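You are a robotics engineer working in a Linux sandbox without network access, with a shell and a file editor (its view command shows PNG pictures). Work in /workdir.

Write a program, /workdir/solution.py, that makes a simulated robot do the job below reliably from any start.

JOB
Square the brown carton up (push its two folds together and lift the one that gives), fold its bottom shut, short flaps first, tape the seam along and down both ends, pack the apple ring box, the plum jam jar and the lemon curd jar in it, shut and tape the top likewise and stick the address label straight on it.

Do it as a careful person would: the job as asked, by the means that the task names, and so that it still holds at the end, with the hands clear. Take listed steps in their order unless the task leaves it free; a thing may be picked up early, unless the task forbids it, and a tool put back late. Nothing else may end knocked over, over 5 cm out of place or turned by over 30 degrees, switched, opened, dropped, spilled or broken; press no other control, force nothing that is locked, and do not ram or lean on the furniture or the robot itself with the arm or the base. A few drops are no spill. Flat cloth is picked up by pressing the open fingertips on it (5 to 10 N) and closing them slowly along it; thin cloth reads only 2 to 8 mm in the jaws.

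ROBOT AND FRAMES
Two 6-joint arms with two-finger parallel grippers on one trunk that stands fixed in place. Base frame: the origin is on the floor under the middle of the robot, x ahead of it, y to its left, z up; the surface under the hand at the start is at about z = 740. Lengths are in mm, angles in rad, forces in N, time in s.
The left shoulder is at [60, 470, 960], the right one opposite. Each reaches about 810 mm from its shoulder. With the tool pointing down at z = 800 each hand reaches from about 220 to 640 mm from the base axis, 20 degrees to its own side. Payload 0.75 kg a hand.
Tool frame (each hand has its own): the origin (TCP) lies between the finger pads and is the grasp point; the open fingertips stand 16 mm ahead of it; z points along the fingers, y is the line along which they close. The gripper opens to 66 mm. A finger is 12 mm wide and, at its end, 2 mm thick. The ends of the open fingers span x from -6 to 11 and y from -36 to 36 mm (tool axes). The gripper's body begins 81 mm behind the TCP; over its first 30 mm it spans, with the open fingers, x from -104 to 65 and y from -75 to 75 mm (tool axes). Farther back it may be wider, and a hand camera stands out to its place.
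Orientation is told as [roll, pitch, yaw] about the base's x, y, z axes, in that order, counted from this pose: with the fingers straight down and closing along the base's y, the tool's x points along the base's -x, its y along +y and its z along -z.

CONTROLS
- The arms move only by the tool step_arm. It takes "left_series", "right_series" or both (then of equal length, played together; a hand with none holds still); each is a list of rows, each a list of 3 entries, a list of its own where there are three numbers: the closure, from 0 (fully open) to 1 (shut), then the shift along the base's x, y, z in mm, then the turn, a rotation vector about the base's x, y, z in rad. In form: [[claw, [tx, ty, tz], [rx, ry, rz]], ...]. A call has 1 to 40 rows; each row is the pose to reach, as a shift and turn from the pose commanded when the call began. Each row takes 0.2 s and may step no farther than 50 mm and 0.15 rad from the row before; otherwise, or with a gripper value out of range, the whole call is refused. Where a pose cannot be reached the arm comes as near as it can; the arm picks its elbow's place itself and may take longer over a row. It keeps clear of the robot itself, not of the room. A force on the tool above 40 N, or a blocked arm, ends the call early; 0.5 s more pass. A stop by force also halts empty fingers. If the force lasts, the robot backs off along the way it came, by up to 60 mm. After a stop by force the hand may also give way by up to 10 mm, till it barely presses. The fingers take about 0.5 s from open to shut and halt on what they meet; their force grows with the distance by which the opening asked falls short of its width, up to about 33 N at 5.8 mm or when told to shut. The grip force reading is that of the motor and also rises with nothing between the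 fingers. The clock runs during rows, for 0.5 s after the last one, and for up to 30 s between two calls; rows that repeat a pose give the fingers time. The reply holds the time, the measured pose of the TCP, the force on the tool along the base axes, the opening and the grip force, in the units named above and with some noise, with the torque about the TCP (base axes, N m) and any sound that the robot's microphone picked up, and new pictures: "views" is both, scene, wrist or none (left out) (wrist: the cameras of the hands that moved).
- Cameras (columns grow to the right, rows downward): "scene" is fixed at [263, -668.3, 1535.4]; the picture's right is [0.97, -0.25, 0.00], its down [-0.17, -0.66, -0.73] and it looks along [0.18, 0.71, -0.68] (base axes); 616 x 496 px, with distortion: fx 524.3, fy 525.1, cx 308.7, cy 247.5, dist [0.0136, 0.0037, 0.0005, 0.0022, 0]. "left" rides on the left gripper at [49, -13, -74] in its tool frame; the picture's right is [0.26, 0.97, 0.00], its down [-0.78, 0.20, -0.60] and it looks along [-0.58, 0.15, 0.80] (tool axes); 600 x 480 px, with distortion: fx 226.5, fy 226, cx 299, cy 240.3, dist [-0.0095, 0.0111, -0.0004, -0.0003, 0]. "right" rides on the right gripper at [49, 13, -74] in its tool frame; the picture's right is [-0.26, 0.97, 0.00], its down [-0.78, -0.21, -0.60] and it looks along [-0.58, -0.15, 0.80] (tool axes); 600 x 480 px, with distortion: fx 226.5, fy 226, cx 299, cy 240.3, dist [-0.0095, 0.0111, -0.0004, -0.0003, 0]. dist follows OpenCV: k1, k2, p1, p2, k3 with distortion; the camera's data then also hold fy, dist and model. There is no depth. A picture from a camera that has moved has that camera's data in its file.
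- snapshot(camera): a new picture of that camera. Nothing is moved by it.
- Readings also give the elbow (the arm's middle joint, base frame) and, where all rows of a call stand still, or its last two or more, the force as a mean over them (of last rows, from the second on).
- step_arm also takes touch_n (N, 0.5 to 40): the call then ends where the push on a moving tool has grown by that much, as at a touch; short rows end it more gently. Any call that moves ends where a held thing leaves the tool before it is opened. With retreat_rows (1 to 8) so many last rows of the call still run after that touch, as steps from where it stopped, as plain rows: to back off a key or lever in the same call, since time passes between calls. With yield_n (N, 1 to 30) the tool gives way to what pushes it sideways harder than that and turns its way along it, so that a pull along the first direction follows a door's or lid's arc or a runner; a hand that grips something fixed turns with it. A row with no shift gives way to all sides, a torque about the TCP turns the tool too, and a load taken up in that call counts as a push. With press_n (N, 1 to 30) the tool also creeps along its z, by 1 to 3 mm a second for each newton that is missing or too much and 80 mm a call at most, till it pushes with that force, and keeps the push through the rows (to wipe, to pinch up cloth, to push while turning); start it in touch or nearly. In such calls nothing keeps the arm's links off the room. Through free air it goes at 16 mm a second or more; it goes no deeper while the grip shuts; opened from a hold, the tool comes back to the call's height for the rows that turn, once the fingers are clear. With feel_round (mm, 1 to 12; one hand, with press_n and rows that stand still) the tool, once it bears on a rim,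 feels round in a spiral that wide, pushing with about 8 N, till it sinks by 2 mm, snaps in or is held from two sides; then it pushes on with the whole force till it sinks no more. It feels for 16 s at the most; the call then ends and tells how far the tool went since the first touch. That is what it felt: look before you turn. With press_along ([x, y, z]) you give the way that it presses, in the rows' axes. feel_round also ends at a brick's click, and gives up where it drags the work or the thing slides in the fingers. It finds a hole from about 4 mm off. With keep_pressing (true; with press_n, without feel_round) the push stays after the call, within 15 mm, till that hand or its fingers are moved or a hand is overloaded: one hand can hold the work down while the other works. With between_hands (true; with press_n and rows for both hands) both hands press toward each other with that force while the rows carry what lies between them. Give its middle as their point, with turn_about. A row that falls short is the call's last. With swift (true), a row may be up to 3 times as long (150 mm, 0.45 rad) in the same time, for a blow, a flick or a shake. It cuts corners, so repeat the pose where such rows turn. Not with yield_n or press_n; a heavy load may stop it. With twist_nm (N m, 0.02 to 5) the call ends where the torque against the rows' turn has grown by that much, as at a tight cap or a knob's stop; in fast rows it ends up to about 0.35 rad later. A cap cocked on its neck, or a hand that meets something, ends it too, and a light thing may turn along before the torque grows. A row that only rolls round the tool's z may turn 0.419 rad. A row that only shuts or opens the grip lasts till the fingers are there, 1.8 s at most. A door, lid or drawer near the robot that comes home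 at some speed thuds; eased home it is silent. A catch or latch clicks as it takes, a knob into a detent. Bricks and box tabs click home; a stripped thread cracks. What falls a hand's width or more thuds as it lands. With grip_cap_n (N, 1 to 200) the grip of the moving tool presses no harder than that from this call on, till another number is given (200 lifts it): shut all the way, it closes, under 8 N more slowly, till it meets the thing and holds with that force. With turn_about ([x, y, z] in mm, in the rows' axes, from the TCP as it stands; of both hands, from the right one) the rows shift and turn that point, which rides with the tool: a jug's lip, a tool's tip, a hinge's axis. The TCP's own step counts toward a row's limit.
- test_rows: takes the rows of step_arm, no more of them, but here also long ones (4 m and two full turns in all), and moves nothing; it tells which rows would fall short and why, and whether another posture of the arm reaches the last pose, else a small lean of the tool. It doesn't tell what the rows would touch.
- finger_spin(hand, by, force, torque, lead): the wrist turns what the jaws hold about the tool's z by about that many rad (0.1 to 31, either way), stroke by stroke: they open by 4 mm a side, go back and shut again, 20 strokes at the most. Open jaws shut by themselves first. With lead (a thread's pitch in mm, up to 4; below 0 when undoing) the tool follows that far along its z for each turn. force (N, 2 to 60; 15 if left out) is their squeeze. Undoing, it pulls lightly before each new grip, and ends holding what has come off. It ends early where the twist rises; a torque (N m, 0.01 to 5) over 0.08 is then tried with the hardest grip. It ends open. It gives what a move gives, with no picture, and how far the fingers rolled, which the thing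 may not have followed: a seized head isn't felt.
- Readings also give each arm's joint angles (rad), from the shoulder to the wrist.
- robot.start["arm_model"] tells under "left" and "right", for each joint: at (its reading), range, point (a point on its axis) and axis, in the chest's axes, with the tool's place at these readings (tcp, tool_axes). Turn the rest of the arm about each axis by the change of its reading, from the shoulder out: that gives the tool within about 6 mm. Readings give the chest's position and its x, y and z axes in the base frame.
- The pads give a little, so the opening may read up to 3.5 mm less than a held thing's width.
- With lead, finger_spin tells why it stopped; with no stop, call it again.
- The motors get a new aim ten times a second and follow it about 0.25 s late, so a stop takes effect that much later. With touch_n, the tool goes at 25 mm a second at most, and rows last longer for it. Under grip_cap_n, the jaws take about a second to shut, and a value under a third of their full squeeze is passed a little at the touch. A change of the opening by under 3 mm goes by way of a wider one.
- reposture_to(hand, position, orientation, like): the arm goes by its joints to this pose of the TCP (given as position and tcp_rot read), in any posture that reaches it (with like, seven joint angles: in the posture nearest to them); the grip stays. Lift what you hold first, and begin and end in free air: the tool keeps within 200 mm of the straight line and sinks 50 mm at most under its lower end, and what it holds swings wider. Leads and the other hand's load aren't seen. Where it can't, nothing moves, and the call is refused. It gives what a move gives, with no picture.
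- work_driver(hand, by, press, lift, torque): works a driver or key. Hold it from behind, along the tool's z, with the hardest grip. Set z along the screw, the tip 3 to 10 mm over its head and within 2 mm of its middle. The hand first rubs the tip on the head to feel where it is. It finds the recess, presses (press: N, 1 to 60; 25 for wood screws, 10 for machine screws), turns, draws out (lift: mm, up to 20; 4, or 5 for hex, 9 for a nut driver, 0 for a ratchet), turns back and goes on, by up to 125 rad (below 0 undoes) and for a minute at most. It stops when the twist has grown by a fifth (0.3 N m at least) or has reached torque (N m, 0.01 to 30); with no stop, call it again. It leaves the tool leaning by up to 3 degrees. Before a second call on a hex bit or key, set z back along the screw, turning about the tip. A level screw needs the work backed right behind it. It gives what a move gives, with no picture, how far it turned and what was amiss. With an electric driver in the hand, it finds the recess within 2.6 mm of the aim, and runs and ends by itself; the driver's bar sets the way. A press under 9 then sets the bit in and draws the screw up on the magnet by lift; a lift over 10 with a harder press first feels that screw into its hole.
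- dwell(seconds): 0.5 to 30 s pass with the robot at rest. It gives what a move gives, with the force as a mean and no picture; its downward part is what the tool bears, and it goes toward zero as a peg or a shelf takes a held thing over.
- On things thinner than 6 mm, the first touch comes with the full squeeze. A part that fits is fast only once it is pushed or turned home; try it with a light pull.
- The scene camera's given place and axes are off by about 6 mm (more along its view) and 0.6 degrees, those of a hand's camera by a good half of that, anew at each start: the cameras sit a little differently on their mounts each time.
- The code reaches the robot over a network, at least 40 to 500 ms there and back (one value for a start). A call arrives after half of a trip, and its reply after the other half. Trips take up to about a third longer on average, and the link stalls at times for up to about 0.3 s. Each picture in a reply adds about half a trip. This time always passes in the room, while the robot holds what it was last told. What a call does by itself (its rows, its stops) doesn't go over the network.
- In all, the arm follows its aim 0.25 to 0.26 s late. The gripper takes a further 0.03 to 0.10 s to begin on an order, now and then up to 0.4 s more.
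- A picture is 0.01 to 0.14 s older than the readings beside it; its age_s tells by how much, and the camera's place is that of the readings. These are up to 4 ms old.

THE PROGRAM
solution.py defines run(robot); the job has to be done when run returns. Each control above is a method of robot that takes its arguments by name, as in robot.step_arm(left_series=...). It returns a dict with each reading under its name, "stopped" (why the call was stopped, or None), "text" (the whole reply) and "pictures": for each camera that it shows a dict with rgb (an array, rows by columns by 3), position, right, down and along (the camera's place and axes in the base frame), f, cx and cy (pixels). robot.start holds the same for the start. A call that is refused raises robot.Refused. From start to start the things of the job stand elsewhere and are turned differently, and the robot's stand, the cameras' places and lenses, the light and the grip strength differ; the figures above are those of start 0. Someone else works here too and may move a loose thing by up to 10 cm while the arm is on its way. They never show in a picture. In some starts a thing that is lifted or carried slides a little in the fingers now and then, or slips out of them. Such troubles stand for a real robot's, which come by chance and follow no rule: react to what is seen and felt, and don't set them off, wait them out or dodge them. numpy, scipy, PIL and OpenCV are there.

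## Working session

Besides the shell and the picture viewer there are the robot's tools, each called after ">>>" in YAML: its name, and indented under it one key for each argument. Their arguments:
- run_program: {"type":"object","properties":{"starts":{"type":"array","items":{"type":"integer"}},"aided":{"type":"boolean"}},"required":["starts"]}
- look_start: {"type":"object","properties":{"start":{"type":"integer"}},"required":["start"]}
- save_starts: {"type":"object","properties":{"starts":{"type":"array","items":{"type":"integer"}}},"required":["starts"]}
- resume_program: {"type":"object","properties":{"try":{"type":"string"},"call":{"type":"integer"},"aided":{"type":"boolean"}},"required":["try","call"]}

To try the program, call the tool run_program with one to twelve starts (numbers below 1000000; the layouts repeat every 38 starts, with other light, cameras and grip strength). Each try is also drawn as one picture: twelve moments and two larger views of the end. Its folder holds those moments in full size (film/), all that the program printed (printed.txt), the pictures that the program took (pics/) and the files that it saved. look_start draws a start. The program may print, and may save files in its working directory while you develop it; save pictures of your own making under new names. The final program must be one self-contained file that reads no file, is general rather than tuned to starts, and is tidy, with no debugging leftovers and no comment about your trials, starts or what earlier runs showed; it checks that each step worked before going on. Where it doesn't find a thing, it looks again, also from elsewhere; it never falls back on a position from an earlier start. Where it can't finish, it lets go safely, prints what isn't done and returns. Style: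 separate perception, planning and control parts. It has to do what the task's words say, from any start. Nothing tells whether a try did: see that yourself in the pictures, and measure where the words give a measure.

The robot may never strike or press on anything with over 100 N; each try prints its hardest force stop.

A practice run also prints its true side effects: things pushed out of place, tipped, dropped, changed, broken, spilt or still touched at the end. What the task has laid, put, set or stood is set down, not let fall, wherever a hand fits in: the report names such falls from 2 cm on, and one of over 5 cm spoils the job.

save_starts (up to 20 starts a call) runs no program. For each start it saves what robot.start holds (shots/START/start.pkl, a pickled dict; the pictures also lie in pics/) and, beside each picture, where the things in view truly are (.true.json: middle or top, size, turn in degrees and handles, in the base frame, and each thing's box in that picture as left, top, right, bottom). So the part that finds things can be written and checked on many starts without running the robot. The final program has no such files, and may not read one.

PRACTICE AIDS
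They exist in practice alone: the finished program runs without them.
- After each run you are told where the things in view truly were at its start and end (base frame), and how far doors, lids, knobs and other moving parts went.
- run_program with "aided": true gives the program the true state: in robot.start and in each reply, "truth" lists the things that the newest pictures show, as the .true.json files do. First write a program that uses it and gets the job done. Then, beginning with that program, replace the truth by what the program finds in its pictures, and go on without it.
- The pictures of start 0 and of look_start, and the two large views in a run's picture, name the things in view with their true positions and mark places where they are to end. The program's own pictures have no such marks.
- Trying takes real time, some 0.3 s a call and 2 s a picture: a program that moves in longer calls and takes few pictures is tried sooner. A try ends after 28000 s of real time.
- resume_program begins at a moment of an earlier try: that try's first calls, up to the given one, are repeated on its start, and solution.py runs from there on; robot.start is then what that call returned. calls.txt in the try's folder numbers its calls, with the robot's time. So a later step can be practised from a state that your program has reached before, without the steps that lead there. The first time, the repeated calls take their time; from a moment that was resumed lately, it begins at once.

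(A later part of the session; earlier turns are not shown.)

```bash
cd /workdir; sed -n 1,380p src/6_job.py
```

```text
# =============================================================================
# The job
# =============================================================================

EVERY_WAY = np.ones(3)


def require(condition, complaint):
    if not condition:
        raise Trouble(complaint)


class Job:
    """The steps of the job, and the looks and moves that they share."""

    def __init__(self, robot):
        self.body = Body(robot)
        self.left, self.right = self.body.arms.values()
        self.scene = None
        self.in_hand = None    # the gun's pose in the right tool's frame, while it is held

    def steps(self):
        return [("find the things", self.survey),
                ("make room for the carton", self.make_room),
                ("square the carton up", self.square_up),
                ("stand the carton bottom up", self.roll),
                ("fold the bottom shut", self.fold_shut),
                ("tape the bottom", self.tape),
                ("lay the carton down", self.roll),
                ("stand the carton upright", self.roll),
                ("pack the goods", self.pack_goods),
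                ("fold the top shut", self.fold_shut),
                ("tape the top", self.tape),
                ("stick the label on", self.stick_label)]

    # ---- looking ------------------------------------------------------------

    def travel(self, arm, pose, *without, **options):
        self.body.travel(arm, pose, self.scene.solids(*without), **options)

    def space(self, arm, *without, closure=None):
        return self.body.space(arm, self.scene.solids(*without), closure)

    def pictures(self, *arms):
        return [self.body.snapshot(name) for name in ["scene"] + [arm.hand for arm in arms]]

    def rest(self, arm):
        """Bring a hand out of the way, to where its camera has the work in view."""
        side = -arm.chain.sign
        pose = viewpoint(vec(340, 290 if side > 0 else -430, 1090), vec(420, -115 + 170 * side, 800), 90 * side)
        self.travel(arm, pose, flipped=False, closure=0)

    def tour(self, arm, target, count, solids=None):
        """Pictures of a target from different sides."""
        solids = solids or self.scene.solids()
        options = [option for distance in (330, 400)
                   for option in viewpoints(self.body.space(arm, solids, 0), target, distance, (8, 25, 42))]
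        for _, pose in varied(options, arm.goal, count) if options else ():
            try:
                self.body.travel(arm, pose, solids, False, 0)
            except Unreachable:
                continue
            yield self.body.snapshot(arm.hand)

    def survey(self):
        """Calibrate the arms and cameras on the mat, and find the things round it."""
        mat = rough_mat([self.body.snapshot("scene")])
        if mat is None:
            mat = rough_mat(self.pictures(self.left, self.right))
        require(mat is not None, "the mat is not in view")
        self.scene = Scene(mat)
        unknown = [slab(0, 1000, -1200, 600, 830), slab(mat[0] + 200, 1000, mat[1] - 300, mat[1] + 300, 1005)]
        self.rest(self.right)
        views = []
        for count in (6, 4):
            for arm in self.left, self.right:
                views += self.tour(arm, level(mat, MAT), count, unknown)
                views += self.tour(arm, level(mat - Y * 340 * arm.chain.sign, 780), 1, unknown)
                self.rest(arm)
            views += self.pictures(self.left, self.right)
            errors, self.scene.mat, marks = calibrate(views, mat)
            good = [view.name for view, found in zip(views, marks) if found > 60]
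            if min(good.count(hand) for hand in HANDS) >= 5:
                break
        else:
            raise Trouble("the cameras could not be calibrated")
        self.body.calibrate(errors)
        for name in (FLAT_CARTON, GUN, LABEL, *GOODS):
            self.search(name, views)

    def search(self, name, views):
        """Find a thing anywhere on its part of the table, looking from more sides if need be."""
        side = {FLAT_CARTON: 0, GUN: -1}.get(name, 1)
        middle = self.scene.mat + Y * 330 * side
        place = find(views, name, middle, 230 if side > 0 else 160, self.scene.mat)
        if place is None:
            arm = self.left if side > 0 else self.right
            self.rest(self.body.other(arm))
            views = list(self.tour(arm, level(middle, 780), 3))
            self.rest(arm)
            place = find(views + self.pictures(), name, middle, 300, self.scene.mat)
        require(place is not None, f"the {name} is not to be seen")
        self.scene.places[name] = place

    def look_again(self, name, *arms):
        """Find a thing anew from where the hands are; tells how far it is from where it was."""
        before, views = self.scene.places[name], self.pictures(*arms)
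        place = find(views, name, level(before, 0), 25, self.scene.mat)
        if place is None:
            self.search(name, views)
            return np.inf
        self.scene.places[name] = place
        turned = wrapped(place[2] - before[2], 180) if len(KINDS[name].yaws) > 1 else 0
        return norm(np.r_[place[:2] - before[:2], turned])

    def look_at_carton(self, *arms, free=()):
        """Find the opened carton anew; free hands may be moved for that.  Tells how far it went."""
        before, views = self.scene.carton, self.pictures(*arms)
        for span, arm in [(24, None), (120, None)] + [(120, arm) for arm in free]:
            if arm:
                views = list(self.tour(arm, before.middle, 2))
                self.rest(arm)
                views += self.pictures()
            carton, found = find_carton(views, before, span)
            if found.share > 0.4 and found.count > 40:
                self.scene.carton = carton
                return norm(np.subtract(carton[:3], before[:3]))
        raise Trouble("the carton is not to be seen as it should be")

    # ---- moving the goods ---------------------------------------------------

    def spaces(self, closure=0):
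        return {arm.hand: self.space(arm, closure=closure) for arm in (self.left, self.right)}

    def pick(self, arm, name, toward, hold):
        """Take one of the goods up; False if it has to be planned anew."""
        place = self.scene.places[name]
        self.rest(self.body.other(arm))
        self.travel(arm, moved(grasp(name, place, toward, hold), Z * 70), flipped=False, closure=0, margin=20)
        if self.look_again(name, arm) > 12:
            return False
        place = self.scene.places[name]
        if name == APPLES:
            toward += wrapped(place[2] - toward, 180)
        pose = grasp(name, place, toward, hold)
        arm.go(moved(pose, Z * 30), step=14)
        arm.settle(1)
        arm.go(pose, step=6)
        arm.grip(1)
        thing = solid(name, place)
        along = [-32, 0, 32] if name == APPLES else [0]
        balls = [[*(thing.centre + thing.R[:, 0] * s - pose.p) @ pose.R, 44] for s in along]
        arm.carry(0.15, (thing.centre - pose.p) @ pose.R, balls, ZERO)
        arm.go(moved(grasp(name, place, toward, hold), Z * 30), step=8)
        if not 40 < arm.gap < 56:
            arm.let_go()
            arm.grip(0)
            arm.shift(Z * 40)
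            self.look_again(name, arm)
            return False
        del self.scene.places[name]
        return True

    def carry(self, arm, pose, height):
        """Carry what is held to a pose, in straight lines by way of a height if that can be done."""
        space = self.space(arm)
        for extra, drawn_in in itertools.product((0, 50), (0, 40, 80)):
            way = [Pose(level(p + unit(FLAT * (arm.chain.shoulder - p)) * drawn_in, height + extra), R)
                   for p, R in (arm.aim, pose)]
            if space.bend_for([arm.aim] + way + [pose], -30, [False]) is False and space.bend_for(way, 8, [False]) is False:
                return arm.go(*way, pose, step=20)
        return self.travel(arm, pose, flipped=False, margin=15)

    def move(self, name, plan):
        """Move one of the goods on the table, unless it is not where the plan takes it to be."""
        arm = self.body.arms[plan.hand]
        if not self.pick(arm, name, plan.start_heading, plan.hold):
            return
        on_mat = (np.abs(plan.place - self.scene.mat)[:2] < MAT_HALF + 10).all()
        pose = moved(grasp(name, plan.place, plan.end_heading, plan.hold._replace(cant=0)), Z * 2 * on_mat)
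        self.carry(arm, moved(pose, Z * 25), 895)
        arm.settle(1.5, 1)
        arm.let_go()
        arm.go(pose, step=5)
        arm.grip(0)
        arm.shift(Z * 70, step=12)
        self.scene.places[name] = plan.place
        self.look_again(name, arm)
        self.rest(arm)

    def pack_goods(self):
        """Pack with the right hand; the left one brings what is beyond its reach."""
        scene = self.scene
        for attempt in range(20):
            waiting = [name for name in GOODS if name in scene.places]
            if not waiting:
                return
            self.centre_carton(30)
            spaces = self.spaces()
            ready = {name: grasp_headings(scene, spaces[RIGHT], name, scene.places[name], PACKING_HOLD)
                     for name in waiting}
            name = next((name for name in waiting if ready[name]), None)
            if name is None:
                waiting.sort(key=lambda name: norm(scene.places[name][:2] - (310, 60)))
                plans = ((name, planner(scene, spaces, name))
                         for planner in (plan_relay, plan_parking) for name in waiting)
                name, plan = next((item for item in plans if item[1]), (None, None))
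                require(plan, f"the {waiting[0]} is out of reach")
                self.move(name, plan)
            elif self.pick(self.right, name, ready[name][0], PACKING_HOLD):
                second_jar = name != APPLES and not {JAM, CURD} & set(scene.places)
                self.put_in(name, -1 if name == APPLES else 1, -1 if second_jar else 1)
        raise Trouble("the goods could not be picked up")

    def put_in(self, name, end, side):
        """Set what the right hand holds down in the carton, toward an end and a side."""
        arm = self.right

        def over(inward, height):
            return in_carton(self.scene.carton, name, end, side, inward, height)

        self.carry(arm, over(20, 190), 1000)
        if self.look_at_carton(self.left, arm) > 1:
            arm.go(over(20, 190))
        arm.settle(1.5, 1)
        arm.go(over(12, 60), step=14)
        arm.go(over(0, 15), step=8)
        arm.let_go()
        arm.go(over(0, -2), step=4)
        arm.grip(0, hold=2, least=4)
        arm.go(over(4, 30), step=6)
        arm.go(over(19, 150), step=15)
        arm.shift(Z * 30)

    # ---- squaring -----------------------------------------------------------

    def make_room(self):
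        """Move the goods that are in the way, and slide the flat carton to where both hands reach it."""
        scene = self.scene
        for attempt in range(14):
            place, room = plan_squaring(scene, self.spaces(0.4))
            require(room, "there is no room to square the carton")
            hindering = [name for name in GOODS
                         if hinders(name, scene.places[name], room, 3) or in_the_way(scene, name, scene.places[name])]
            if hindering:
                plans = ((name, plan_parking(scene, self.spaces(), name, room)) for name in hindering)
                name, plan = next((item for item in plans if item[1]), (None, None))
                require(plan, f"the {hindering[0]} cannot be moved out of the way")
                self.move(name, plan)
            elif place is scene.places[FLAT_CARTON]:
                return
            else:
                self.slide_flat_carton(place)
        raise Trouble("the flat carton is out of reach")

    def slide_flat_carton(self, goal):
        def on_top(place, height):
            return tip(level(place, 754 + height), lean(heading(place[2] + 180), 12))

        arm, start = self.right, self.scene.places[FLAT_CARTON]
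        self.rest(self.left)
        self.travel(arm, on_top(start, 60), flipped=False, closure=0)
        if self.look_again(FLAT_CARTON, self.left, arm) > 12:
            return
        start = self.scene.places[FLAT_CARTON]
        arm.go(on_top(start, 8), step=15)
        arm.go(on_top(start, 0), push=-Z * 7, least=4)
        pull = unit_rows(level(goal - start, 0)) * 2.5
        for share in (0.3, 0.6, 0.85, 1):
            arm.go(on_top(start + (goal - start) * share, 0), push=pull - Z * 7, step=6, least=3, learn=FLAT)
        arm.go(Pose(arm.pose.p - arm.trim, arm.aim.R), push=ZERO, least=3)
        arm.shift(Z * 120)
        self.scene.places[FLAT_CARTON] = goal
        self.rest(arm)
        self.look_again(FLAT_CARTON, self.left, arm)

    def square_up(self):
        """Open the flat carton past square, so that it springs back to it, and leave it on a short wall."""
        body, scene, left, right = self.body, self.scene, self.left, self.right

        def squeeze(crease, u, opened, rocked, force, *tilts):
            *poses, line = squeezing(crease, u, opened, rocked, tilts)
            body.go({LEFT: poses[:1], RIGHT: poses[1:]}, {LEFT: line * force, RIGHT: -line * force}, step=10)

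        for height, force in (0, 16), (1.5, 17), (-1.5, 18), (3, 19), (0, 20), (-3, 20):
            self.make_room()
            for arm, pose in zip((left, right), at_folds(scene.places[FLAT_CARTON], 16, 70)):
                self.travel(arm, pose, flipped=False, closure=0.4, margin=15)
            if self.look_again(FLAT_CARTON, left, right) > 8:
                continue
            place = scene.places[FLAT_CARTON]
            u = heading(place[2])
            crease = level(place, MAT) + u * 25
            self.lift_fold(place, 6.8 + height, force)
            squeeze(crease, u, 35, 3, 11, 15, 40)
            if norm(left.tip - right.tip) < 373:
                break
            body.go({LEFT: [at_folds(place, 3, 0)[0]], RIGHT: [at_folds(place, 2, 9)[1]]}, step=8)
            body.go({hand: [pose] for hand, pose in zip(HANDS, at_folds(place, 14, 10))},
                    {LEFT: ZERO, RIGHT: ZERO}, least=3)
            body.go({hand: [pose] for hand, pose in zip(HANDS, at_folds(place, 16, 70))})
        else:
            raise Trouble("the fold does not give")
        del scene.places[FLAT_CARTON]
        for stage in (50, 10, 9, 18, 35), (70, 27, 7, 23, 35), (100, 43, 6, 42, 38), (135, 58, 8, 58, 46):
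            squeeze(crease, u, *stage)
        require(norm(left.tip - right.tip) < 185, "the carton slipped from between the hands")
        nearest = min(footprint(solid(name, scene.places[name]))[:, 1].min() for name in GOODS)
        spot = scene.spot(0)
        goal = vec(spot[0], min(spot[1] + 80, nearest - 62), MAT)
        for at, along in (crease + Z * 20, u), (goal + Z * 20, -Y), (goal, -Y):
            squeeze(at, along, 135, 58, 8, 58, 46)
        for stage in (125, 68, 3, 60, 52), (110, 75, 2, 60, 55), (100, 78, 0, 60, 55):
            squeeze(goal, -Y, *stage)
        right.shift(-Y * 35, step=10)
        body.go({LEFT: [moved(left.aim, vec(0, 35, 15))], RIGHT: [moved(right.aim, vec(0, -10, 60))]}, step=10)
        body.go({LEFT: [moved(left.aim, vec(-20, 60, 50))], RIGHT: [moved(right.aim, vec(-20, -50, 90))]})
        scene.carton = Carton(goal[0] + 5, goal[1] - 110, 0, 8, 0, "open", "open")

    def lift_fold(self, place, height, force):
        """Push the folds together, the right fingertips in the crack of theirs, and lift that one."""
        body, left, right = self.body, self.left, self.right
        u = heading(place[2])
        body.go({hand: [pose] for hand, pose in zip(HANDS, at_folds(place, 13, 20))}, step=15, learn=FLAT)
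        body.go({LEFT: [at_folds(place, 6, -4)[0]], RIGHT: [at_folds(place, 8, height)[1]]}, step=6)
        right.settle(0.6)
        body.go({LEFT: [at_folds(place, 3, -4)[0]], RIGHT: [at_folds(place, 2, height)[1]]},
                {LEFT: u * 6, RIGHT: -u * 8}, least=4)
        for angle, share in (4, 0.75), (8, 1):
            line = u * cos(angle) + Z * sin(angle)
            fold = level(place, MAT + height) - u * 185 + line * 372
            body.go({LEFT: [left.aim], RIGHT: [tip(fold, right.aim.R)]},
                    {LEFT: u * force * share * 0.7, RIGHT: -line * force * share}, step=8)

    # ---- moving the opened carton -------------------------------------------

    def reach_for_walls(self, poses_for, flipped, closure):
        """Bring both hands near the long walls, to poses that follow the carton as it is seen."""
        for attempt in range(4):
            for hand, pose in poses_for(self.scene.carton).items():
                self.travel(self.body.arms[hand], pose, flipped=flipped, closure=closure, margin=20)
            if self.look_at_carton(self.left, self.right) < 10:
                return
        raise Trouble("the carton does not stay in its place")

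    def clamp(self, poses, n, force, **options):
        self.body.go({hand: [step[hand] for step in poses] for hand in HANDS},
                     {LEFT: -n * force, RIGHT: n * force}, **options)

    def trim_together(self, mask):
        """Trim away what both hands miss in the mean, which leaves their squeeze as it is."""
        miss = (self.left.miss() + self.right.miss()) / 2
        for arm in self.left, self.right:
            arm.trim = np.clip(arm.trim + mask * miss, -25, 25)

    def roll(self):
        """Clamp the carton by its long walls and roll it a quarter turn away from the robot."""
        rolls = self.scene.carton.rolls
        ahead, above, first, last_tilt = ((-20, 48, -90, 65), (-5, 15, -80, 50), (-18, 50, -90, 42))[rolls]

        def hold(carton):
            return carton.middle + carton.e * ahead + Z * above

        def wall(carton):
            return 82 + (0 if rolls % 2 else 100 * abs(sin(carton.skew)))

        if rolls == 1:
            self.centre_carton(45)
        else:
            self.look_at_carton(self.left, self.right, free=(self.right, self.left))
        self.reach_for_walls(lambda c: clamping(hold(c) + Z * 30, c.yaw, first, wall(c) + 36, 65), True, 0.2)
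        carton = self.scene.carton
        spot = self.scene.spot(rolls + 1)
        after = carton._replace(x=spot[0], y=spot[1], yaw=0, skew=0, rolls=rolls + 1)
        start = hold(carton)
        end = after.middle + X * above - Z * ahead
        self.clamp([clamping(start, carton.yaw, first, wall(carton) + 18, 65)], carton.n, 0, step=15)
        self.trim_together(EVERY_WAY)
```

```bash
cd /workdir; sed -n 380,730p src/6_job.py
```

```text
        self.trim_together(EVERY_WAY)
        self.clamp([clamping(start, carton.yaw, first, 82, 65)], carton.n, 0, step=8)
        self.clamp([clamping(start, carton.yaw, first, 82, 65)], carton.n, 7, least=4)
        require(150 < norm(self.left.tip - self.right.tip) < 190, "the carton is not between the hands")

        def rolled(share, height):
            return clamping(level(start + (end - start) * share, height), carton.yaw * (1 - share),
                            first + 90 * share, 82, 65 + (last_tilt - 65) * share)

        top = 945
        self.clamp([rolled(i / 9, top + min(0, end[2] + 40 - top) * max(0, i - 5) / 4) for i in range(10)],
                   Y, 7, step=12)
        for height in range(32, -17, -8):
            self.trim_together(FLAT * (height > 10))
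            self.clamp([rolled(1, end[2] + height)], Y, 7, step=6)
            borne = -(self.left.miss()[2] + self.right.miss()[2]) / 2
            if height == 32:
                unborne = borne
            elif borne - unborne > 4:
                break
        self.clamp([rolled(1, end[2] + height)], Y, 0, least=3)
        self.scene.carton = after
        self.leave_walls()

    def leave_walls(self):
        for shift, step in (vec(0, 28, 0), 8), (vec(-10, 45, 70), 25):
            self.body.go({LEFT: [moved(self.left.aim, shift)], RIGHT: [moved(self.right.aim, shift * (1, -1, 1))]},
                         step=step)

    def centre_carton(self, tolerance):
        """Find the standing carton and, if it is too far off, slide it to the work spot between both hands."""
        def hold(carton):
            return carton.middle + Z * (-25 if carton.rolls == 1 else 25)

        goal = self.scene.spot(self.scene.carton.rolls)
        for attempt in range(3):
            self.look_at_carton(self.left, self.right, free=(self.right, self.left))
            carton = self.scene.carton
            if norm((carton.middle - goal) * FLAT) < tolerance and abs(carton.yaw) < tolerance / 3:
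                return
            self.reach_for_walls(lambda c: clamping(hold(c) + Z * 30, c.yaw, 0, 125, 50), False, 0)
            carton = self.scene.carton
            self.clamp([clamping(hold(carton), carton.yaw, 0, 100, 50)], carton.n, 0, step=15)
            self.clamp([clamping(hold(carton), carton.yaw, 0, 82, 50)], carton.n, 6, step=5)
            for share in (0.5, 0.9, 1, 1):
                at = hold(carton) + (goal - carton.middle) * FLAT * share
                self.clamp([clamping(at, carton.yaw * (1 - share), 0, 82, 50)], Y, 6, step=8)
                self.trim_together(EVERY_WAY * 0.7)
            self.clamp([clamping(at, 0, 0, 82, 50)], Y, 0, least=3)
            self.scene.carton = carton._replace(x=goal[0], y=goal[1], yaw=0)
            self.leave_walls()
        raise Trouble("the carton could not be moved to where the hands reach it")

    # ---- folding ------------------------------------------------------------

    def set_flaps(self, state):
        self.scene.carton = self.scene.carton._replace(**{"bottom" if self.scene.carton.rolls == 1 else "top": state})

    def fold_shut(self):
        """Fold the upper flaps in, short ones first; the left hand ends holding both long ones."""
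        self.centre_carton(22)
        self.fold_short_flaps()
        self.fold_left_flap()
        self.fold_right_flap()
        self.hand_over()

    def fold_short_flaps(self):
        body, left, right = self.body, self.left, self.right

        def near(angle):
            c = self.scene.carton
            crease = c.rim - c.e * c.LONG - c.n * 20 - Z * 4
            return tip(behind_flap(crease, c.e, 55, angle), lean(heading(c.yaw - 15), 56) @ turn(Z, -30))

        def far(angle):
            c = self.scene.carton
            R = turn(c.e, np.interp(angle, (0, 54), (22, 10))) @ lean(-c.n, 0)
            point = behind_flap(c.rim + c.e * c.LONG - c.n * 4 - Z * 4, -c.e, 71, angle)
            return tip(point - c.e * 33 - R[:, 0] * FINGERTIP[0], R)

        for attempt in range(4):
            self.travel(left, moved(near(0), vec(-35, 0, 5)), flipped=False, closure=1)
            self.travel(right, moved(far(0), vec(15, 0, 40)), flipped=False, closure=0)
            if self.look_at_carton(left, right) < 10:
                break
            self.rest(right)
            self.centre_carton(22)
        carton = self.scene.carton
        e = carton.e
        body.go({LEFT: [moved(near(0), -e * 10)], RIGHT: [moved(far(0), e * 12)]}, step=8, learn=EVERY_WAY)
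        for a, b in (0, 0), (12, 10), (28, 22), (44, 34), (60, 46):
            body.go({LEFT: [near(a)], RIGHT: [far(b)]}, {LEFT: e * 3 * (a > 0), RIGHT: -e * 3 * (a > 0)},
                    step=8, learn=EVERY_WAY)
        for a, b in (74, 54), (84, 60):
            body.go({LEFT: [near(a)], RIGHT: [far(b)]}, {LEFT: -Z * 4, RIGHT: -Z * 2 - e}, step=8, learn=EVERY_WAY)
        for angle in 75, 88, 95:
            right.go(far(angle), push=-Z * 5, step=8, learn=EVERY_WAY)
        body.go({LEFT: [moved(left.aim, Z * 35 - e * 30)], RIGHT: [right.aim]}, {LEFT: ZERO, RIGHT: -Z * 8}, step=8)
        self.set_flaps(None)
        require(right.tip[2] < carton.rim[2] + 3, "the short flaps are not down")
        left.shift(Z * 40 - e * 70)

    def fold_left_flap(self):
        """Push the left flap over with one finger, which then stays on it, and draw the right hand out."""
        body, left, right = self.body, self.left, self.right

        def over(angle, radius, inward):
            c = self.scene.carton
            R = lean(-c.n, 48) @ turn(Z, -90)
            point = behind_flap(c.rim + c.n * (82 - inward) - c.e * 8, -c.n, radius, angle)
            return tip(point - R[:, 1] * np.sign(R[2, 1]) * 34 - R[:, 0] * FINGERTIP[0], R)

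        n = self.scene.carton.n
        right.shift(-n * 16, step=8)
        self.travel(left, moved(over(0, 68, 0), n * 30 + Z * 20), flipped=False, closure=0, margin=15)
        self.look_at_carton(left, right)
        for stage in (0, 68, 0), (15, 66, 4), (32, 64, 10), (48, 62, 16), (62, 58, 20):
            left.go(over(*stage), push=-n * 2 - Z * 4, step=8, learn=EVERY_WAY)
        body.go({LEFT: [over(*stage) for stage in ((68, 55, 21), (74, 51, 22), (80, 47, 23), (86, 44, 24))],
                 RIGHT: [moved(right.aim, Z * up - n * back) for up, back in ((20, 15), (45, 19), (72, 22), (100, 25))]},
                {LEFT: -Z * 8, RIGHT: ZERO}, step=7)
        left.trim = left.trim * FLAT
        left.go(over(90, 44, 24), push=-Z * 16, least=3)
        require(left.miss()[2] > -10, "the left flap is not down")

    def fold_right_flap(self):
        right = self.right

        def over(angle, inward):
            c = self.scene.carton
            return tip(behind_flap(c.rim - c.n * (106 - inward), c.n, 66, angle), lean(c.n, 35))

        n = self.scene.carton.n
        self.travel(right, moved(over(0, 0), -n * 31 + Z * 4), flipped=False, closure=0.4)
        self.look_at_carton(self.left, right)
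        for stage in (0, 0), (15, 3), (30, 5), (45, 5), (60, 5):
            right.go(over(*stage), push=n * 3 - Z * 2, step=8, learn=EVERY_WAY, most=15)
        for angle in 75, 88:
            right.go(over(angle, 5), push=-Z * 6, step=8, learn=EVERY_WAY, most=15)
        require(right.tip[2] < self.scene.carton.rim[2] + 15, "the right flap is not down")
        self.set_flaps("shut")

    def hand_over(self):
        """Put the left fingertips on both long flaps, near the robot, and free the right hand."""
        left, right = self.left, self.right
        self.look_at_carton(left, right)
        carton = self.scene.carton
        n, R = carton.n, lean(heading(-44), 50)
        point = carton.rim - carton.e * 52 - n * 4 + Z * 8
        left.trim = ZERO
        left.go(moved(left.aim, Z * 75 + n * 25), push=ZERO, step=12)
        above = tip(point + n * 45 + Z * 85, R)
        left.go(steeper_between(left.aim, above), above)
        for aside, up in (28, 56), (12, 28), (0, 5):
            left.go(tip(point + n * aside + Z * up, R), push=-Z * 3, step=8, learn=EVERY_WAY)
        left.trim = left.trim * FLAT
        left.go(tip(point - Z * 4, R), push=-Z * 22, least=3)
        right.go(moved(right.aim, Z * 80 - n * 40), push=ZERO, step=12)
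        require(left.tip[2] < carton.rim[2] + 16, "the long flaps are not down")

    # ---- taping -------------------------------------------------------------

    def tape(self):
        self.take_gun()
        self.run_tape()
        self.left.go(moved(self.left.aim, vec(0, 60, 70)), push=ZERO)
        self.put_gun_back()
        self.rest(self.left)
        self.rest(self.right)
        self.look_at_carton(self.left, self.right)

    def take_gun(self):
        arm = self.right
        for attempt in range(5):
            pose = compose(lying_gun(self.scene.places[GUN]), GUN_GRIP)
            self.travel(arm, moved(pose, Z * 80), flipped=False, closure=0.3, margin=20)
            if self.look_again(GUN, arm) > 12:
                continue
            pose = compose(lying_gun(self.scene.places[GUN]), GUN_GRIP)
            arm.go(moved(pose, Z * 30), step=12, learn=EVERY_WAY)
            arm.go(pose, step=8)
            arm.settle(1)
            arm.grip(1)
            self.hold_gun(inverse(GUN_GRIP))
            arm.shift(Z * 25, step=6)
            if 15 < arm.gap < 30 and self.look_at_gun():
                return arm.shift(Z * 130, step=15)
            self.put_gun_back()
        raise Trouble("the tape gun could not be picked up")

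    def hold_gun(self, in_hand):
        balls = np.array([(34, 10, 0, 58), (*ROLLER, 30), (100, -35, 0, 30), (-130, -16, 0, 22), (-90, -16, 0, 22)])
        balls[:, :3] = in_hand.p + balls[:, :3] @ in_hand.R.T
        self.in_hand = in_hand
        self.right.carry(0.3, in_hand.p + in_hand.R @ vec(30, -5, 0), balls, in_hand.p + in_hand.R @ ROLLER)

    def look_at_gun(self):
        """Measure how the gun sits in the hand; False if it is not to be seen there."""
        in_hand = find_in_hand(self.body.snapshot(RIGHT), GUN_LINES, self.in_hand)
        if in_hand is not None:
            self.hold_gun(in_hand)
        return in_hand is not None

    def put_gun_back(self):
        arm = self.right
        gun = lying_gun(self.scene.places[GUN])
        if norm(compose(arm.pose, self.in_hand).p - gun.p) > 50:
            self.travel(arm, compose(moved(gun, Z * 100), inverse(self.in_hand)), GUN, flipped=False)
            arm.go(compose(moved(gun, Z * 30), inverse(self.in_hand)), step=15)
        self.look_at_gun()
        pose = compose(gun, inverse(self.in_hand))
        arm.go(moved(pose, Z * 20), learn=EVERY_WAY)
        arm.let_go()
        arm.go(pose, step=5)
        arm.grip(0.3)
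        self.in_hand = None
        arm.shift(Z * 90, step=15)
        require(self.look_again(GUN, arm) < 30, "the tape gun is not back in its place")

    def run_tape(self):
        """Lay tape up the far wall, along the seam and down the near wall, and cut it there."""
        arm, left = self.right, self.left

        def roller_at(along, up, slant):
            carton = self.scene.carton
            R = gun_axes(carton, slant)
            return compose(Pose(carton.rim + carton.e * along + Z * (2 + up) - R @ ROLLER, R), inverse(self.in_hand))

        def roll_to(along, up, slant, facing=None, force=0, drag=0, least=1, hold=1):
            """Move the roller, pressing on a face whose normal is that far from the upright."""
            carton = self.scene.carton
            normal = ZERO if facing is None else carton.e * sin(facing) + Z * cos(facing)
            load = normal * force - np.cross(normal, carton.n) * drag
            across = gun_axes(carton, slant) @ unit(vec(36, 180, 0))
            give = 0.55 * load + 2.9 * across * (across @ load)
            arm.go(moved(roller_at(along, up, slant), -give), push=-load, step=5, least=least, hold=hold)
            miss = arm.miss()
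            miss = miss - normal * (normal @ miss) if facing in (None, 0, 90, -90) else carton.n * (carton.n @ miss)
            arm.trim = np.clip(arm.trim + 0.7 * miss, -15, 15)

        self.travel(arm, roller_at(145, 30, -14), GUN, flipped=False, margin=20)
        require(self.look_at_gun(), "the tape gun is not in the hand")
        self.look_at_carton(left, arm)
        arm.go(roller_at(135, -45, -12), step=10, learn=EVERY_WAY)
        roll_to(126, -45, -12)
        roll_to(120.5, -45, -12, 90, 6, least=4, hold=3)
        for stage in ((120.5, -25, -12, 90, 6), (120.5, -2, -12, 90, 6), (119, 9, -13, 55, 6), (112, 13, -14, 20, 8),
                      (100, 12, -15, 0, 12), (65, 12, -20, 0, 12), (25, 12, -24, 0, 12)):
            roll_to(*stage, drag=2, least=3)
        carton = self.scene.carton
        aside = tip(carton.rim + carton.n * 62 - carton.e * 10 + Z * 2, lean(-carton.n, 50))
        left.go(moved(left.aim, Z * 30), push=ZERO, least=2)
        left.trim = ZERO
        left.go(steeper_between(left.aim, moved(aside, Z * 35)), moved(aside, Z * 35), closure=1, step=15, learn=FLAT)
        left.go(aside, push=-Z * 22, step=8)
        for stage in (-25, 12, -32, 0, 12), (-70, 12, -42, 0, 11), (-104, 12, -52, 0, 9), (-114, 11, -55, 0, 4):
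            roll_to(*stage, drag=2, least=3)
        roll_to(-128, 4, -57, least=3)
        roll_to(-130, -14, -58, least=3)
        for stage in (-120.5, -14, -58), (-120.5, -30, -58), (-120.5, -46, -58):
            roll_to(*stage, -90, 6, 2, least=4)
        for stage in (-120.5, -46, -50), (-120.5, -46, -44), (-121.5, -46, -38):
            roll_to(*stage, -90, 6)
        roll_to(-145, -46, -42)
        arm.go(roller_at(-150, 50, -46), step=10)

    # ---- labelling ----------------------------------------------------------

    def label_way(self, pitch, aside):
        """Poses that take the label off its feeder."""
        place = self.scene.places[LABEL]
        u = heading(place[2])
        grip = label_grip(level(place, 815) - u * 40, u, pitch, aside)
        return [moved(grip, -u * back + Z * up) for back, up in
                ((50, 15), (28, 0), (0, 0), (15, 3), (40, 8), (80, 18), (105, 70))]

    def stick_label(self):
        body, scene, left, right = self.body, self.scene, self.left, self.right
        self.centre_carton(25)
        self.rest(right)
        for attempt in range(4):
            space = self.space(left, LABEL, closure=0.6)
            plans = [(pitch, aside) for aside in (-20, -30, -10, -40, 0) for pitch in (12, 17, 22)]
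            plan = next((plan for plan in plans if space.bend_for(self.label_way(*plan), 6, [True])), None)
            require(plan, "the label is out of reach")
            self.travel(left, self.label_way(*plan)[0], flipped=True, closure=0.6, margin=15)
            if self.look_again(LABEL, right) < 8:
                break
        _, near, grip, *pulls = self.label_way(*plan)
        left.go(near, step=8)
        left.settle()
        left.go(grip, step=6)
        left.settle()
        left.grip(1)
        left.go(*pulls, step=6)

        def over(along, up):
            c = scene.carton
            return label_grip(c.rim + c.n * 41 + c.e * along + Z * (2 + up), c.e, 17, plan[1])

        self.travel(left, over(-28, 75), flipped=True)
        self.look_at_carton(right)
        left.go(over(-28, 70))
        left.settle(1)
        for stage in (-29, 50), (-34, 35), (-38, 20), (-40, 11):
            left.go(over(*stage), step=5, learn=EVERY_WAY)
        carton = scene.carton

        def dab(along, aside=0):
            pose = tip(carton.rim + carton.n * (41 + aside) + carton.e * along + Z * 2, lean(carton.n, 20))
            right.go(moved(pose, Z * 14), step=12, learn=FLAT)
            right.go(pose, push=-Z * 8, step=4, least=3)
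            right.go(moved(pose, Z * 14), push=ZERO, least=2)

        self.travel(right, tip(carton.rim + carton.n * 41 + carton.e * 42 + Z * 40, lean(carton.n, 20)), closure=1)
        dab(42)
        dab(10)
        left.grip(0.85, hold=3)
        left.shift(-carton.e * 8 + Z, -carton.e * 25 + Z * 5, step=4)
        left.shift(-carton.e * 5 + Z * 60 + carton.n * 50)
        self.rest(left)
        for along, aside in (-20, 0), (-48, 24), (-48, -24), (48, -24), (48, 24):
            dab(along, aside)
        right.shift(Z * 60)
        self.rest(right)

    def give_up(self):
        """Put down what is held and draw both hands back, as far as that can be done."""
        def lift(arm):
            arm.go(moved(arm.pose, Z * 60), push=ZERO, step=10)

        moves = [lambda: lift(self.right), lambda: lift(self.left), lambda: self.in_hand and self.put_gun_back(),
                 lambda: self.rest(self.right), lambda: self.rest(self.left)]
        for move in moves if self.scene else ():
            try:
                move()
            except (Trouble, self.body.robot.Refused):
                continue


def run(robot):
    job = Job(robot)
    steps = job.steps()
    for i, (_, step) in enumerate(steps):
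        try:
            step()
        except (Trouble, robot.Refused) as trouble:
            print(f"Stopped: {trouble}. Not done: {', '.join(what for what, _ in steps[i:])}.")
            return job.give_up()
    print("The carton is packed, taped and labelled.")
```

```bash
cd /workdir; grep -n "def flip" -A42 dev/job.py | head -90; ls runs | tail -12
```

```text
147:def flip1(b,spot):
148-    c,e,n=top(b); c0=V(c[0],c[1],885); roll(b,c0,V(spot[0]+50,(c[1]+spot[1])/2,742+108),742+200,box(c-Z*89,(220,170,180)),phi0=10)
149:def flip2(b,spot):
150-    T=b.T['brown carton']; c=V(T['centre'][0],T['centre'][1]-81.5,742+108) if not b.fake else V(spot[0]+35,-105,850)
151-    roll(b,c+V(-18,0,50),V(spot[0]+50,spot[1],742+3+70),742+200,box(c-X*40,(180,170,216)),t1=42)
152-GOODS=('apple ring box','plum jam jar','lemon curd jar')
153-def base(b):
154-    if b.fake: return V(389,-162,742),X,Y
155-    T=b.T['brown carton']; e=Rz(T['yaw'])@X; e=e*np.sign(e[0]); n=np.cross(Z,e); sk=90-b.T['left wall']['now']
156-    return V(*(np.array(T['centre'])-n*81.5+e*1.42*sk)[:2],742),e,n
157-def pick(b,h,name,a,t,off=0):
158-    c,e,n=base(b); T=b.T[name]; p=np.array(T['centre']); hh=T['size'][2]
159-    others=[box(b.T[k]['centre'],b.T[k]['size'],b.T[k]['yaw']) for k in GOODS if k!=name]; room=ROOM[:2]+ROOM[3:]+others+[box(c+Z*90,(220,170,180)),slab(490,650,170,330,815)]
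160-    R=lean(a,t); G=p+Z*(hh/2-8)+a*off-R[:,0]*2.75
161-    b.move(h,(G+Z*60,R),room+[box(p,T['size'],T['yaw'])],g=0); b.go(**{h:(G+Z*28,R)},step=12); settle(b,**{h:(G+Z*28,R)},tol=1); b.snap(h)
162-    b.go(**{h:(b.aim(h)[0]-Z*28,R)},step=6); b.go(**{h:(None,None,1)},hold=4); b.say('grip',[h])
163-    b.load[h]=(.15,R.T@(p-G)); b.go(**{h:(G+Z*30,R)},step=8,views='wrist'); b.say('lift',[h]); b.thing(name)
164-    return G,R,room
165-def relay(b,name,to,a1,t=25):
166-    h='left'; T=b.T[name]; a=Rz(T['yaw'])@X if 'box' in name else unit(V(1,-1,0)); a=a*np.sign(-a[1]); G,R,room=pick(b,h,name,a,t)
167-    R1=lean(a1,t); G1=V(*to,0)-R1[:,0]*2.75*FLAT+Z*G[2]
168-    b.go(left=[(G+Z*95,R),(G1+Z*95,R1),(G1+Z*20,R1)],step=20); settle(b,left=(G1+Z*20,R1),tol=1.5,n=1)
169-    b.load[h]=None; b.go(left=(b.aim(h)[0]-Z*20,R1),step=5); b.say('down',[h]); b.go(left=(None,None,0),hold=3); b.go(left=(b.aim(h)[0]+Z*60,R1),step=12,views='both'); b.thing(name)
170-    b.go(left=(V(330,300,960),R1))
171-    if b.fake: T['centre'][:2]=to; T['yaw']=np.degrees(np.arctan2(a1[1],a1[0]))
172-def pack(b,name,se,sn,t=24,off=0,tilt=11):
173-    h='right'; c,e,n=base(b); T=b.T[name]; hh=T['size'][2]; a=Rz(T['yaw'])@X if 'box' in name else unit(V(.3,1,0)); a=a*np.sign(a[1])
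174-    G,R,room=pick(b,h,name,a,t,off); u=unit(FLAT*(SH[h]-G))
175-    b.go(right=[(G+Z*100+u*10,R),(G+Z*200+u*45,R)],step=20); b.thing(name)
176-    R=lean(n*sn,t); K=ex(-n*se*np.radians(tilt))
177-    def at(x,z,K=K): return (c+e*x*se+n*35*sn+Z*z-K@R[:,0]*2.75,K@R)
178-    z0=7+(hh-8)*np.cos(np.radians(tilt))+26*np.sin(np.radians(tilt))
179-    if sn<0: b.go(right=(c+Z*262,lean(e,t)),step=20)
180-    b.go(right=at(14,z0+190),step=20); settle(b,right=at(14,z0+190),tol=1.5,n=1); b.say('mouth',[h]); b.snap('scene'); b.thing(name); tr=b.aim(h)[0]-b.pose(h)[0]
181-    def go(x,z,**k): p,R=at(x,z); b.go(right=(p+tr,R),**k)
182-    go(22,z0+60,step=14); go(34,z0+15,step=8,views='scene'); b.say('low',[h]); b.thing(name); b.carton()
183-    b.load[h]=None; go(34,z0-2,step=4); b.say('down',[h]); b.go(right=[(None,None,g) for g in(.3,.2,.1,0)],hold=2,views='wrist'); b.thing(name)
184-    go(30,z0+30,step=6,views='both'); b.thing(name); b.carton()
185-    go(15,z0+150,step=15,views='both'); b.thing(name); b.carton()
186-def getlabel(b,th=12):
187-    h='left'; c,e,n=base(b); T=b.T['address label']; u=Rz(T['yaw'])@Y; u=u*np.sign(u[0]); p=np.array(T['centre'])-u*(57-17)
188-    R=lean(u,90-th)@Rz(90); room=ROOM[:2]+ROOM[3:]+[box(c+Z*50,(220,170,102)),box(p+u*66-Z*38,(120,118,75),T['yaw'])]
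189-    b.move(h,tip(p-u*50+Z*15,R),room,g=.6,flip=True); b.go(left=tip(p-u*28,R),step=8); settle(b,left=tip(p-u*28,R),tol=.7); b.snap(h); b.snap('scene')
190-    b.go(left=(b.aim(h)[0]+u*28,R),step=6); settle(b,left=tip(p,R),tol=.7); b.snap(h); b.go(left=(None,None,1),hold=4,views='both'); b.say('grip',[h]); b.thing('address label')
191-    p,R=b.aim(h)
056_start20
056_start21
056_start23
056_start34
056_start6
056_start7
057_start0
057_start10
057_start12
057_start19
057_start2
057_start33
```

```bash
cd /workdir; cat dev/sim.py; cat tmp/fs.sh; grep -n "square_up" -A40 runs/057_start12/log.txt | cut -c1-200 | tail -60
```

```text
"""offline kinematic dry run of the whole job over layouts: python3 dev/sim.py [layouts] ; V=1 verbose"""
import sys,os,traceback; sys.path.insert(0,'/workdir/tmp')
import sol as S, pickle, numpy as np, time
from sol import *
np.set_printoptions(precision=0,suppress=True,linewidth=200)
W=pickle.load(open('/workdir/data/layouts.pkl','rb')); VERB=int(os.environ.get('V',0))
class Robot:
    class Refused(Exception): pass
    def reposture_to(s,**k): s.jumps+=1; raise s.Refused()
def where():
    return '/'.join('%s:%d'%(f.name,f.lineno) for f in traceback.extract_stack() if f.filename.endswith('sol.py') and f.lineno>JOB0)[-60:]
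JOB0=[i for i,l in enumerate(open('/workdir/tmp/sol.py')) if l.startswith('class Job')][0]
def dry(n,jit=0):
    T,m=W[n]; r=Robot(); r.jumps=0; r.start=pickle.load(open(f'/workdir/shots/{n}/start.pkl','rb')); j=Job(r); b=j.body; clock=[0,0]; low={}; notes=[]; rng=np.random.default_rng(jit)
    def send(rows):
        k=len(next(iter(rows.values()))); clock[0]+=.2*k+.8; Q={h:np.array([x.goal for x in rows[h]]) if h in rows else np.tile(a.goal,(k,1)) for h,a in b.arms.items()}
        B={h:a.chain.balls(Q[h],a.shape(rows[h][-1].closure if h in rows else None)) for h,a in b.arms.items()}
        d=(np.linalg.norm(B[LEFT][0][:,:,None]-B[RIGHT][0][:,None],axis=3)-B[LEFT][1][:,None]-B[RIGHT][1]).min(); D={'arms':d}
        for h in rows:
            a=b.arms[h]; P,rad=B[h]; keep=np.r_[np.ones(10,bool),a.shape()[:,2]<-20] ; keep[28:]=False
            D[h[0]+'-plat']=Space(a.chain,a.shape(),[]).clearance(Q[h]).min()-8
            if j.scene:
                D[h[0]+'-leaf']=(distances(P,j.scene.furniture[2])-rad).min()
                D[h[0]+'-table']=(distances(P,j.scene.furniture[0])-rad)[:,keep].min()
                for nm,pl in j.scene.places.items():
                    if nm!=FLAT_CARTON and not(nm==GUN and (j.in_hand or 'gun' in where())) and not(nm in GOODS and 'pick' in where()) and not (nm==LABEL and 'label' in where()): D[h[0]+'-'+nm[:5]]=min((distances(P,x)-rad).min() for x in (gun_parts(pl) if nm==GUN else [solid(nm,pl)]))
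                c=j.scene.carton
                if c and c.rolls and 'fold' not in where() and 'put_in' not in where(): D[h[0]+'-cart']=(distances(P,c.solid)-rad)[:,keep].min()
            if 'travel' not in where(): D[h[0]+'-room']=min(min(a.chain.room(q),abs(q[4])-.17) for q in Q[h])*100-1
            a.command,a.closure,a.goal,a.way,a.push=rows[h][-1]; a.q=a.goal; a.gap=66*(1-a.closure)
            if a.closure==1 and ('pick' in where() or len(a.held)): a.gap=48 if j.in_hand is None else 22
        if VERB>1: print(where(),{k:round(v) for k,v in D.items() if v<20},*[np.degrees(Q[h][-1]) for h in rows])
        for k,v in D.items():
            if v<3 and v<low.get(k,(99,))[0]: low[k]=(v,where().split('/')[-1])
    b.send=send
    def req(c,t):
        if 'no free' in t or 'reach' in t or 'cannot' in t or 'no room' in t: REQ(c,t)
    S.require=req
    def survey():
        R_=np.random.default_rng(n+100*jit)
        j.scene=sc=Scene(level(T.get('mat',m),0))
        for nm in GOODS+(LABEL,): sc.places[nm]=vec(*T[nm]['centre'][:2],wrapped(T[nm]['yaw']+90*(nm==LABEL),180))
        g=T.get('blue tape gun',dict(centre=[m[0]+R_.uniform(0,75),m[1]-R_.uniform(305,350)],yaw=R_.uniform(-5,23))); sc.places[GUN]=vec(*g['centre'][:2],g['yaw'])
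        c=T.get('brown carton',dict(centre=[m[0]-10,m[1]+70,0],yaw=-100)); sc.places[FLAT_CARTON]=vec(*(vec(*c['centre'])+heading(c['yaw'])*80)[:2],c['yaw'])
        j.rest(j.right); j.rest(j.left)
    j.survey=survey
    def look(*a,**k): clock[1]+=2; return 0
    def lookc(*a,**k):
        clock[1]+=3; c=j.scene.carton
        if jit and 'centre' in where() and 'reach' not in where() and norm((c.middle-j.scene.spot(c.rolls))*FLAT)<1: d=rng.uniform(-1,1,3)*(16,16,5); j.scene.carton=c._replace(x=c.x+d[0],y=c.y+d[1],yaw=c.yaw+d[2])
        return 0
    j.look_again=look; j.look_at_carton=lookc; j.look_at_gun=lambda:True
    for nm in('move','slide_flat_carton'):
        def wrap(f,nm=nm):
            def g(*a):
                p=dict(j.scene.places); f(*a); k=a[0] if nm=='move' else FLAT_CARTON; notes.append('%s%s>%s%s'%(k[:4],p[k],j.scene.places[k],a[1][0][0]+str(HOLDS.index(a[1][1])) if nm=='move' else ''))
            return g
        setattr(j,nm,wrap(getattr(j,nm)))
    t0=time.time(); res='ok'
    for what,step in j.steps():
        if VERB: print('==',what,int(clock[0]))
        try: step()
        except Trouble as e: res='FAIL %s: %s @%s'%(what,e,'/'.join('%s:%d'%(f.name,f.lineno) for f in traceback.extract_tb(e.__traceback__) if f.lineno>JOB0)); break
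    print(n,res,'t=%d pics=%d jumps=%d cpu=%d'%(*clock,r.jumps,time.time()-t0),' '.join('%s:%d@%s'%(k,*v) for k,v in low.items()),*(notes if os.environ.get('N') else ()),flush=True)
REQ=S.require
for n in list(map(int,sys.argv[1:])) or range(38): dry(n,int(os.environ.get('J',0)))
cat "$@" | sed 's/\. */ /g; s/ \(arms:-7\|l-room:2\|l-cart:-12\|.-cart:-4\)@[a-z_:0-9]*//g; s/ r-room:-[0-9]*@roll_to:[0-9]*//; s/pics=.*cpu=[0-9]*//; s/  */ /g' | cut -c1-330
15:> square_up #39 t=83
16- > make_room #39 t=83
17- < make_room  [404 -244 748 89 0] lb=0 fb=0 bb=0 rb=-0 lw=2 lt=0 ft=0 bt=0 rt=-0
18-     find #44 flat carton [399 -245 -91] err [-4.6 -1.4 -0.5] true [404 -244 -90 744 0]
19- > lift_fold #44 t=121 [399 -245 -91] 6.8 16
20-       #45 lift_fold:1718 l[400 -41 757] m[2 -1 4] F[-1 2 1] g39 r[396 -443 762] m[1 0 -0] F[0 -0 2] g39
21-       #46 lift_fold:1719 l[406 -50 743] m[-5 1 -7] F[-8 13 11] g38 r[399 -440 750] m[-1 1 -1] F[-6 -1 10] g40
22-       #47 settle:1224 l[406 -50 743] m[-5 1 -7] F[-9 13 10] g38 r[399 -440 750] m[-1 2 -1] F[1 -6 14] g40
23-       #48 settle:1224 l[406 -50 743] m[-5 1 -7] F[-8 13 10] g38 r[399 -440 750] m[-1 2 -1] F[1 -6 15] g40
24-       #49 lift_fold:1721 l[403 -56 743] m[-2 4 -6] F[-1 9 9] g40 r[399 -436 751] m[-1 3 -2] F[3 -13 6] g39
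25-       #50 lift_fold:1726 l[404 -55 743] m[-3 3 -6] F[-0 13 10] g40 r[396 -432 773] m[2 1 2] F[1 -16 -2] g39
26-       #51 lift_fold:1726 l[404 -55 743] m[-3 3 -6] F[-4 20 10] g40 r[396 -426 800] m[1 -3 0] F[3 -17 1] g39
27- < lift_fold  [398 -244 773 88 0] lb=0 fb=0 bb=0 rb=-0 lw=20 lt=0 ft=0 bt=0 rt=-0
28-       #52 squeeze:1677 l[401 -52 743] m[1 1 7] F[10 0 -4] g40 r[396 -409 828] m[2 -1 1] F[4 -13 3] g39
29-       #53 squeeze:1677 l[397 -49 744] m[4 -4 32] F[17 -12 -7] g40 r[397 -395 847] m[1 -2 -1] F[4 -10 4] g39
30-   txt #54 stops so far: 1 | stopped in row 8 (left hand): the arm was blocked (hand on something outside); the commanded pose is now the measured one
31-       #54 squeeze:1677 l[397 -48 752] m[0 0 0] F[3 -2 -0] g39 r[396 -395 851] m[0 0 0] F[-2 -2 0] g39
32:FAIL stopped in row 8 (left hand): the arm was blocked (hand on something outside); the commanded pose is now the measured one square_up:1700/squeeze:1677/go:2217/go:1283/play:1313/send:1329
```

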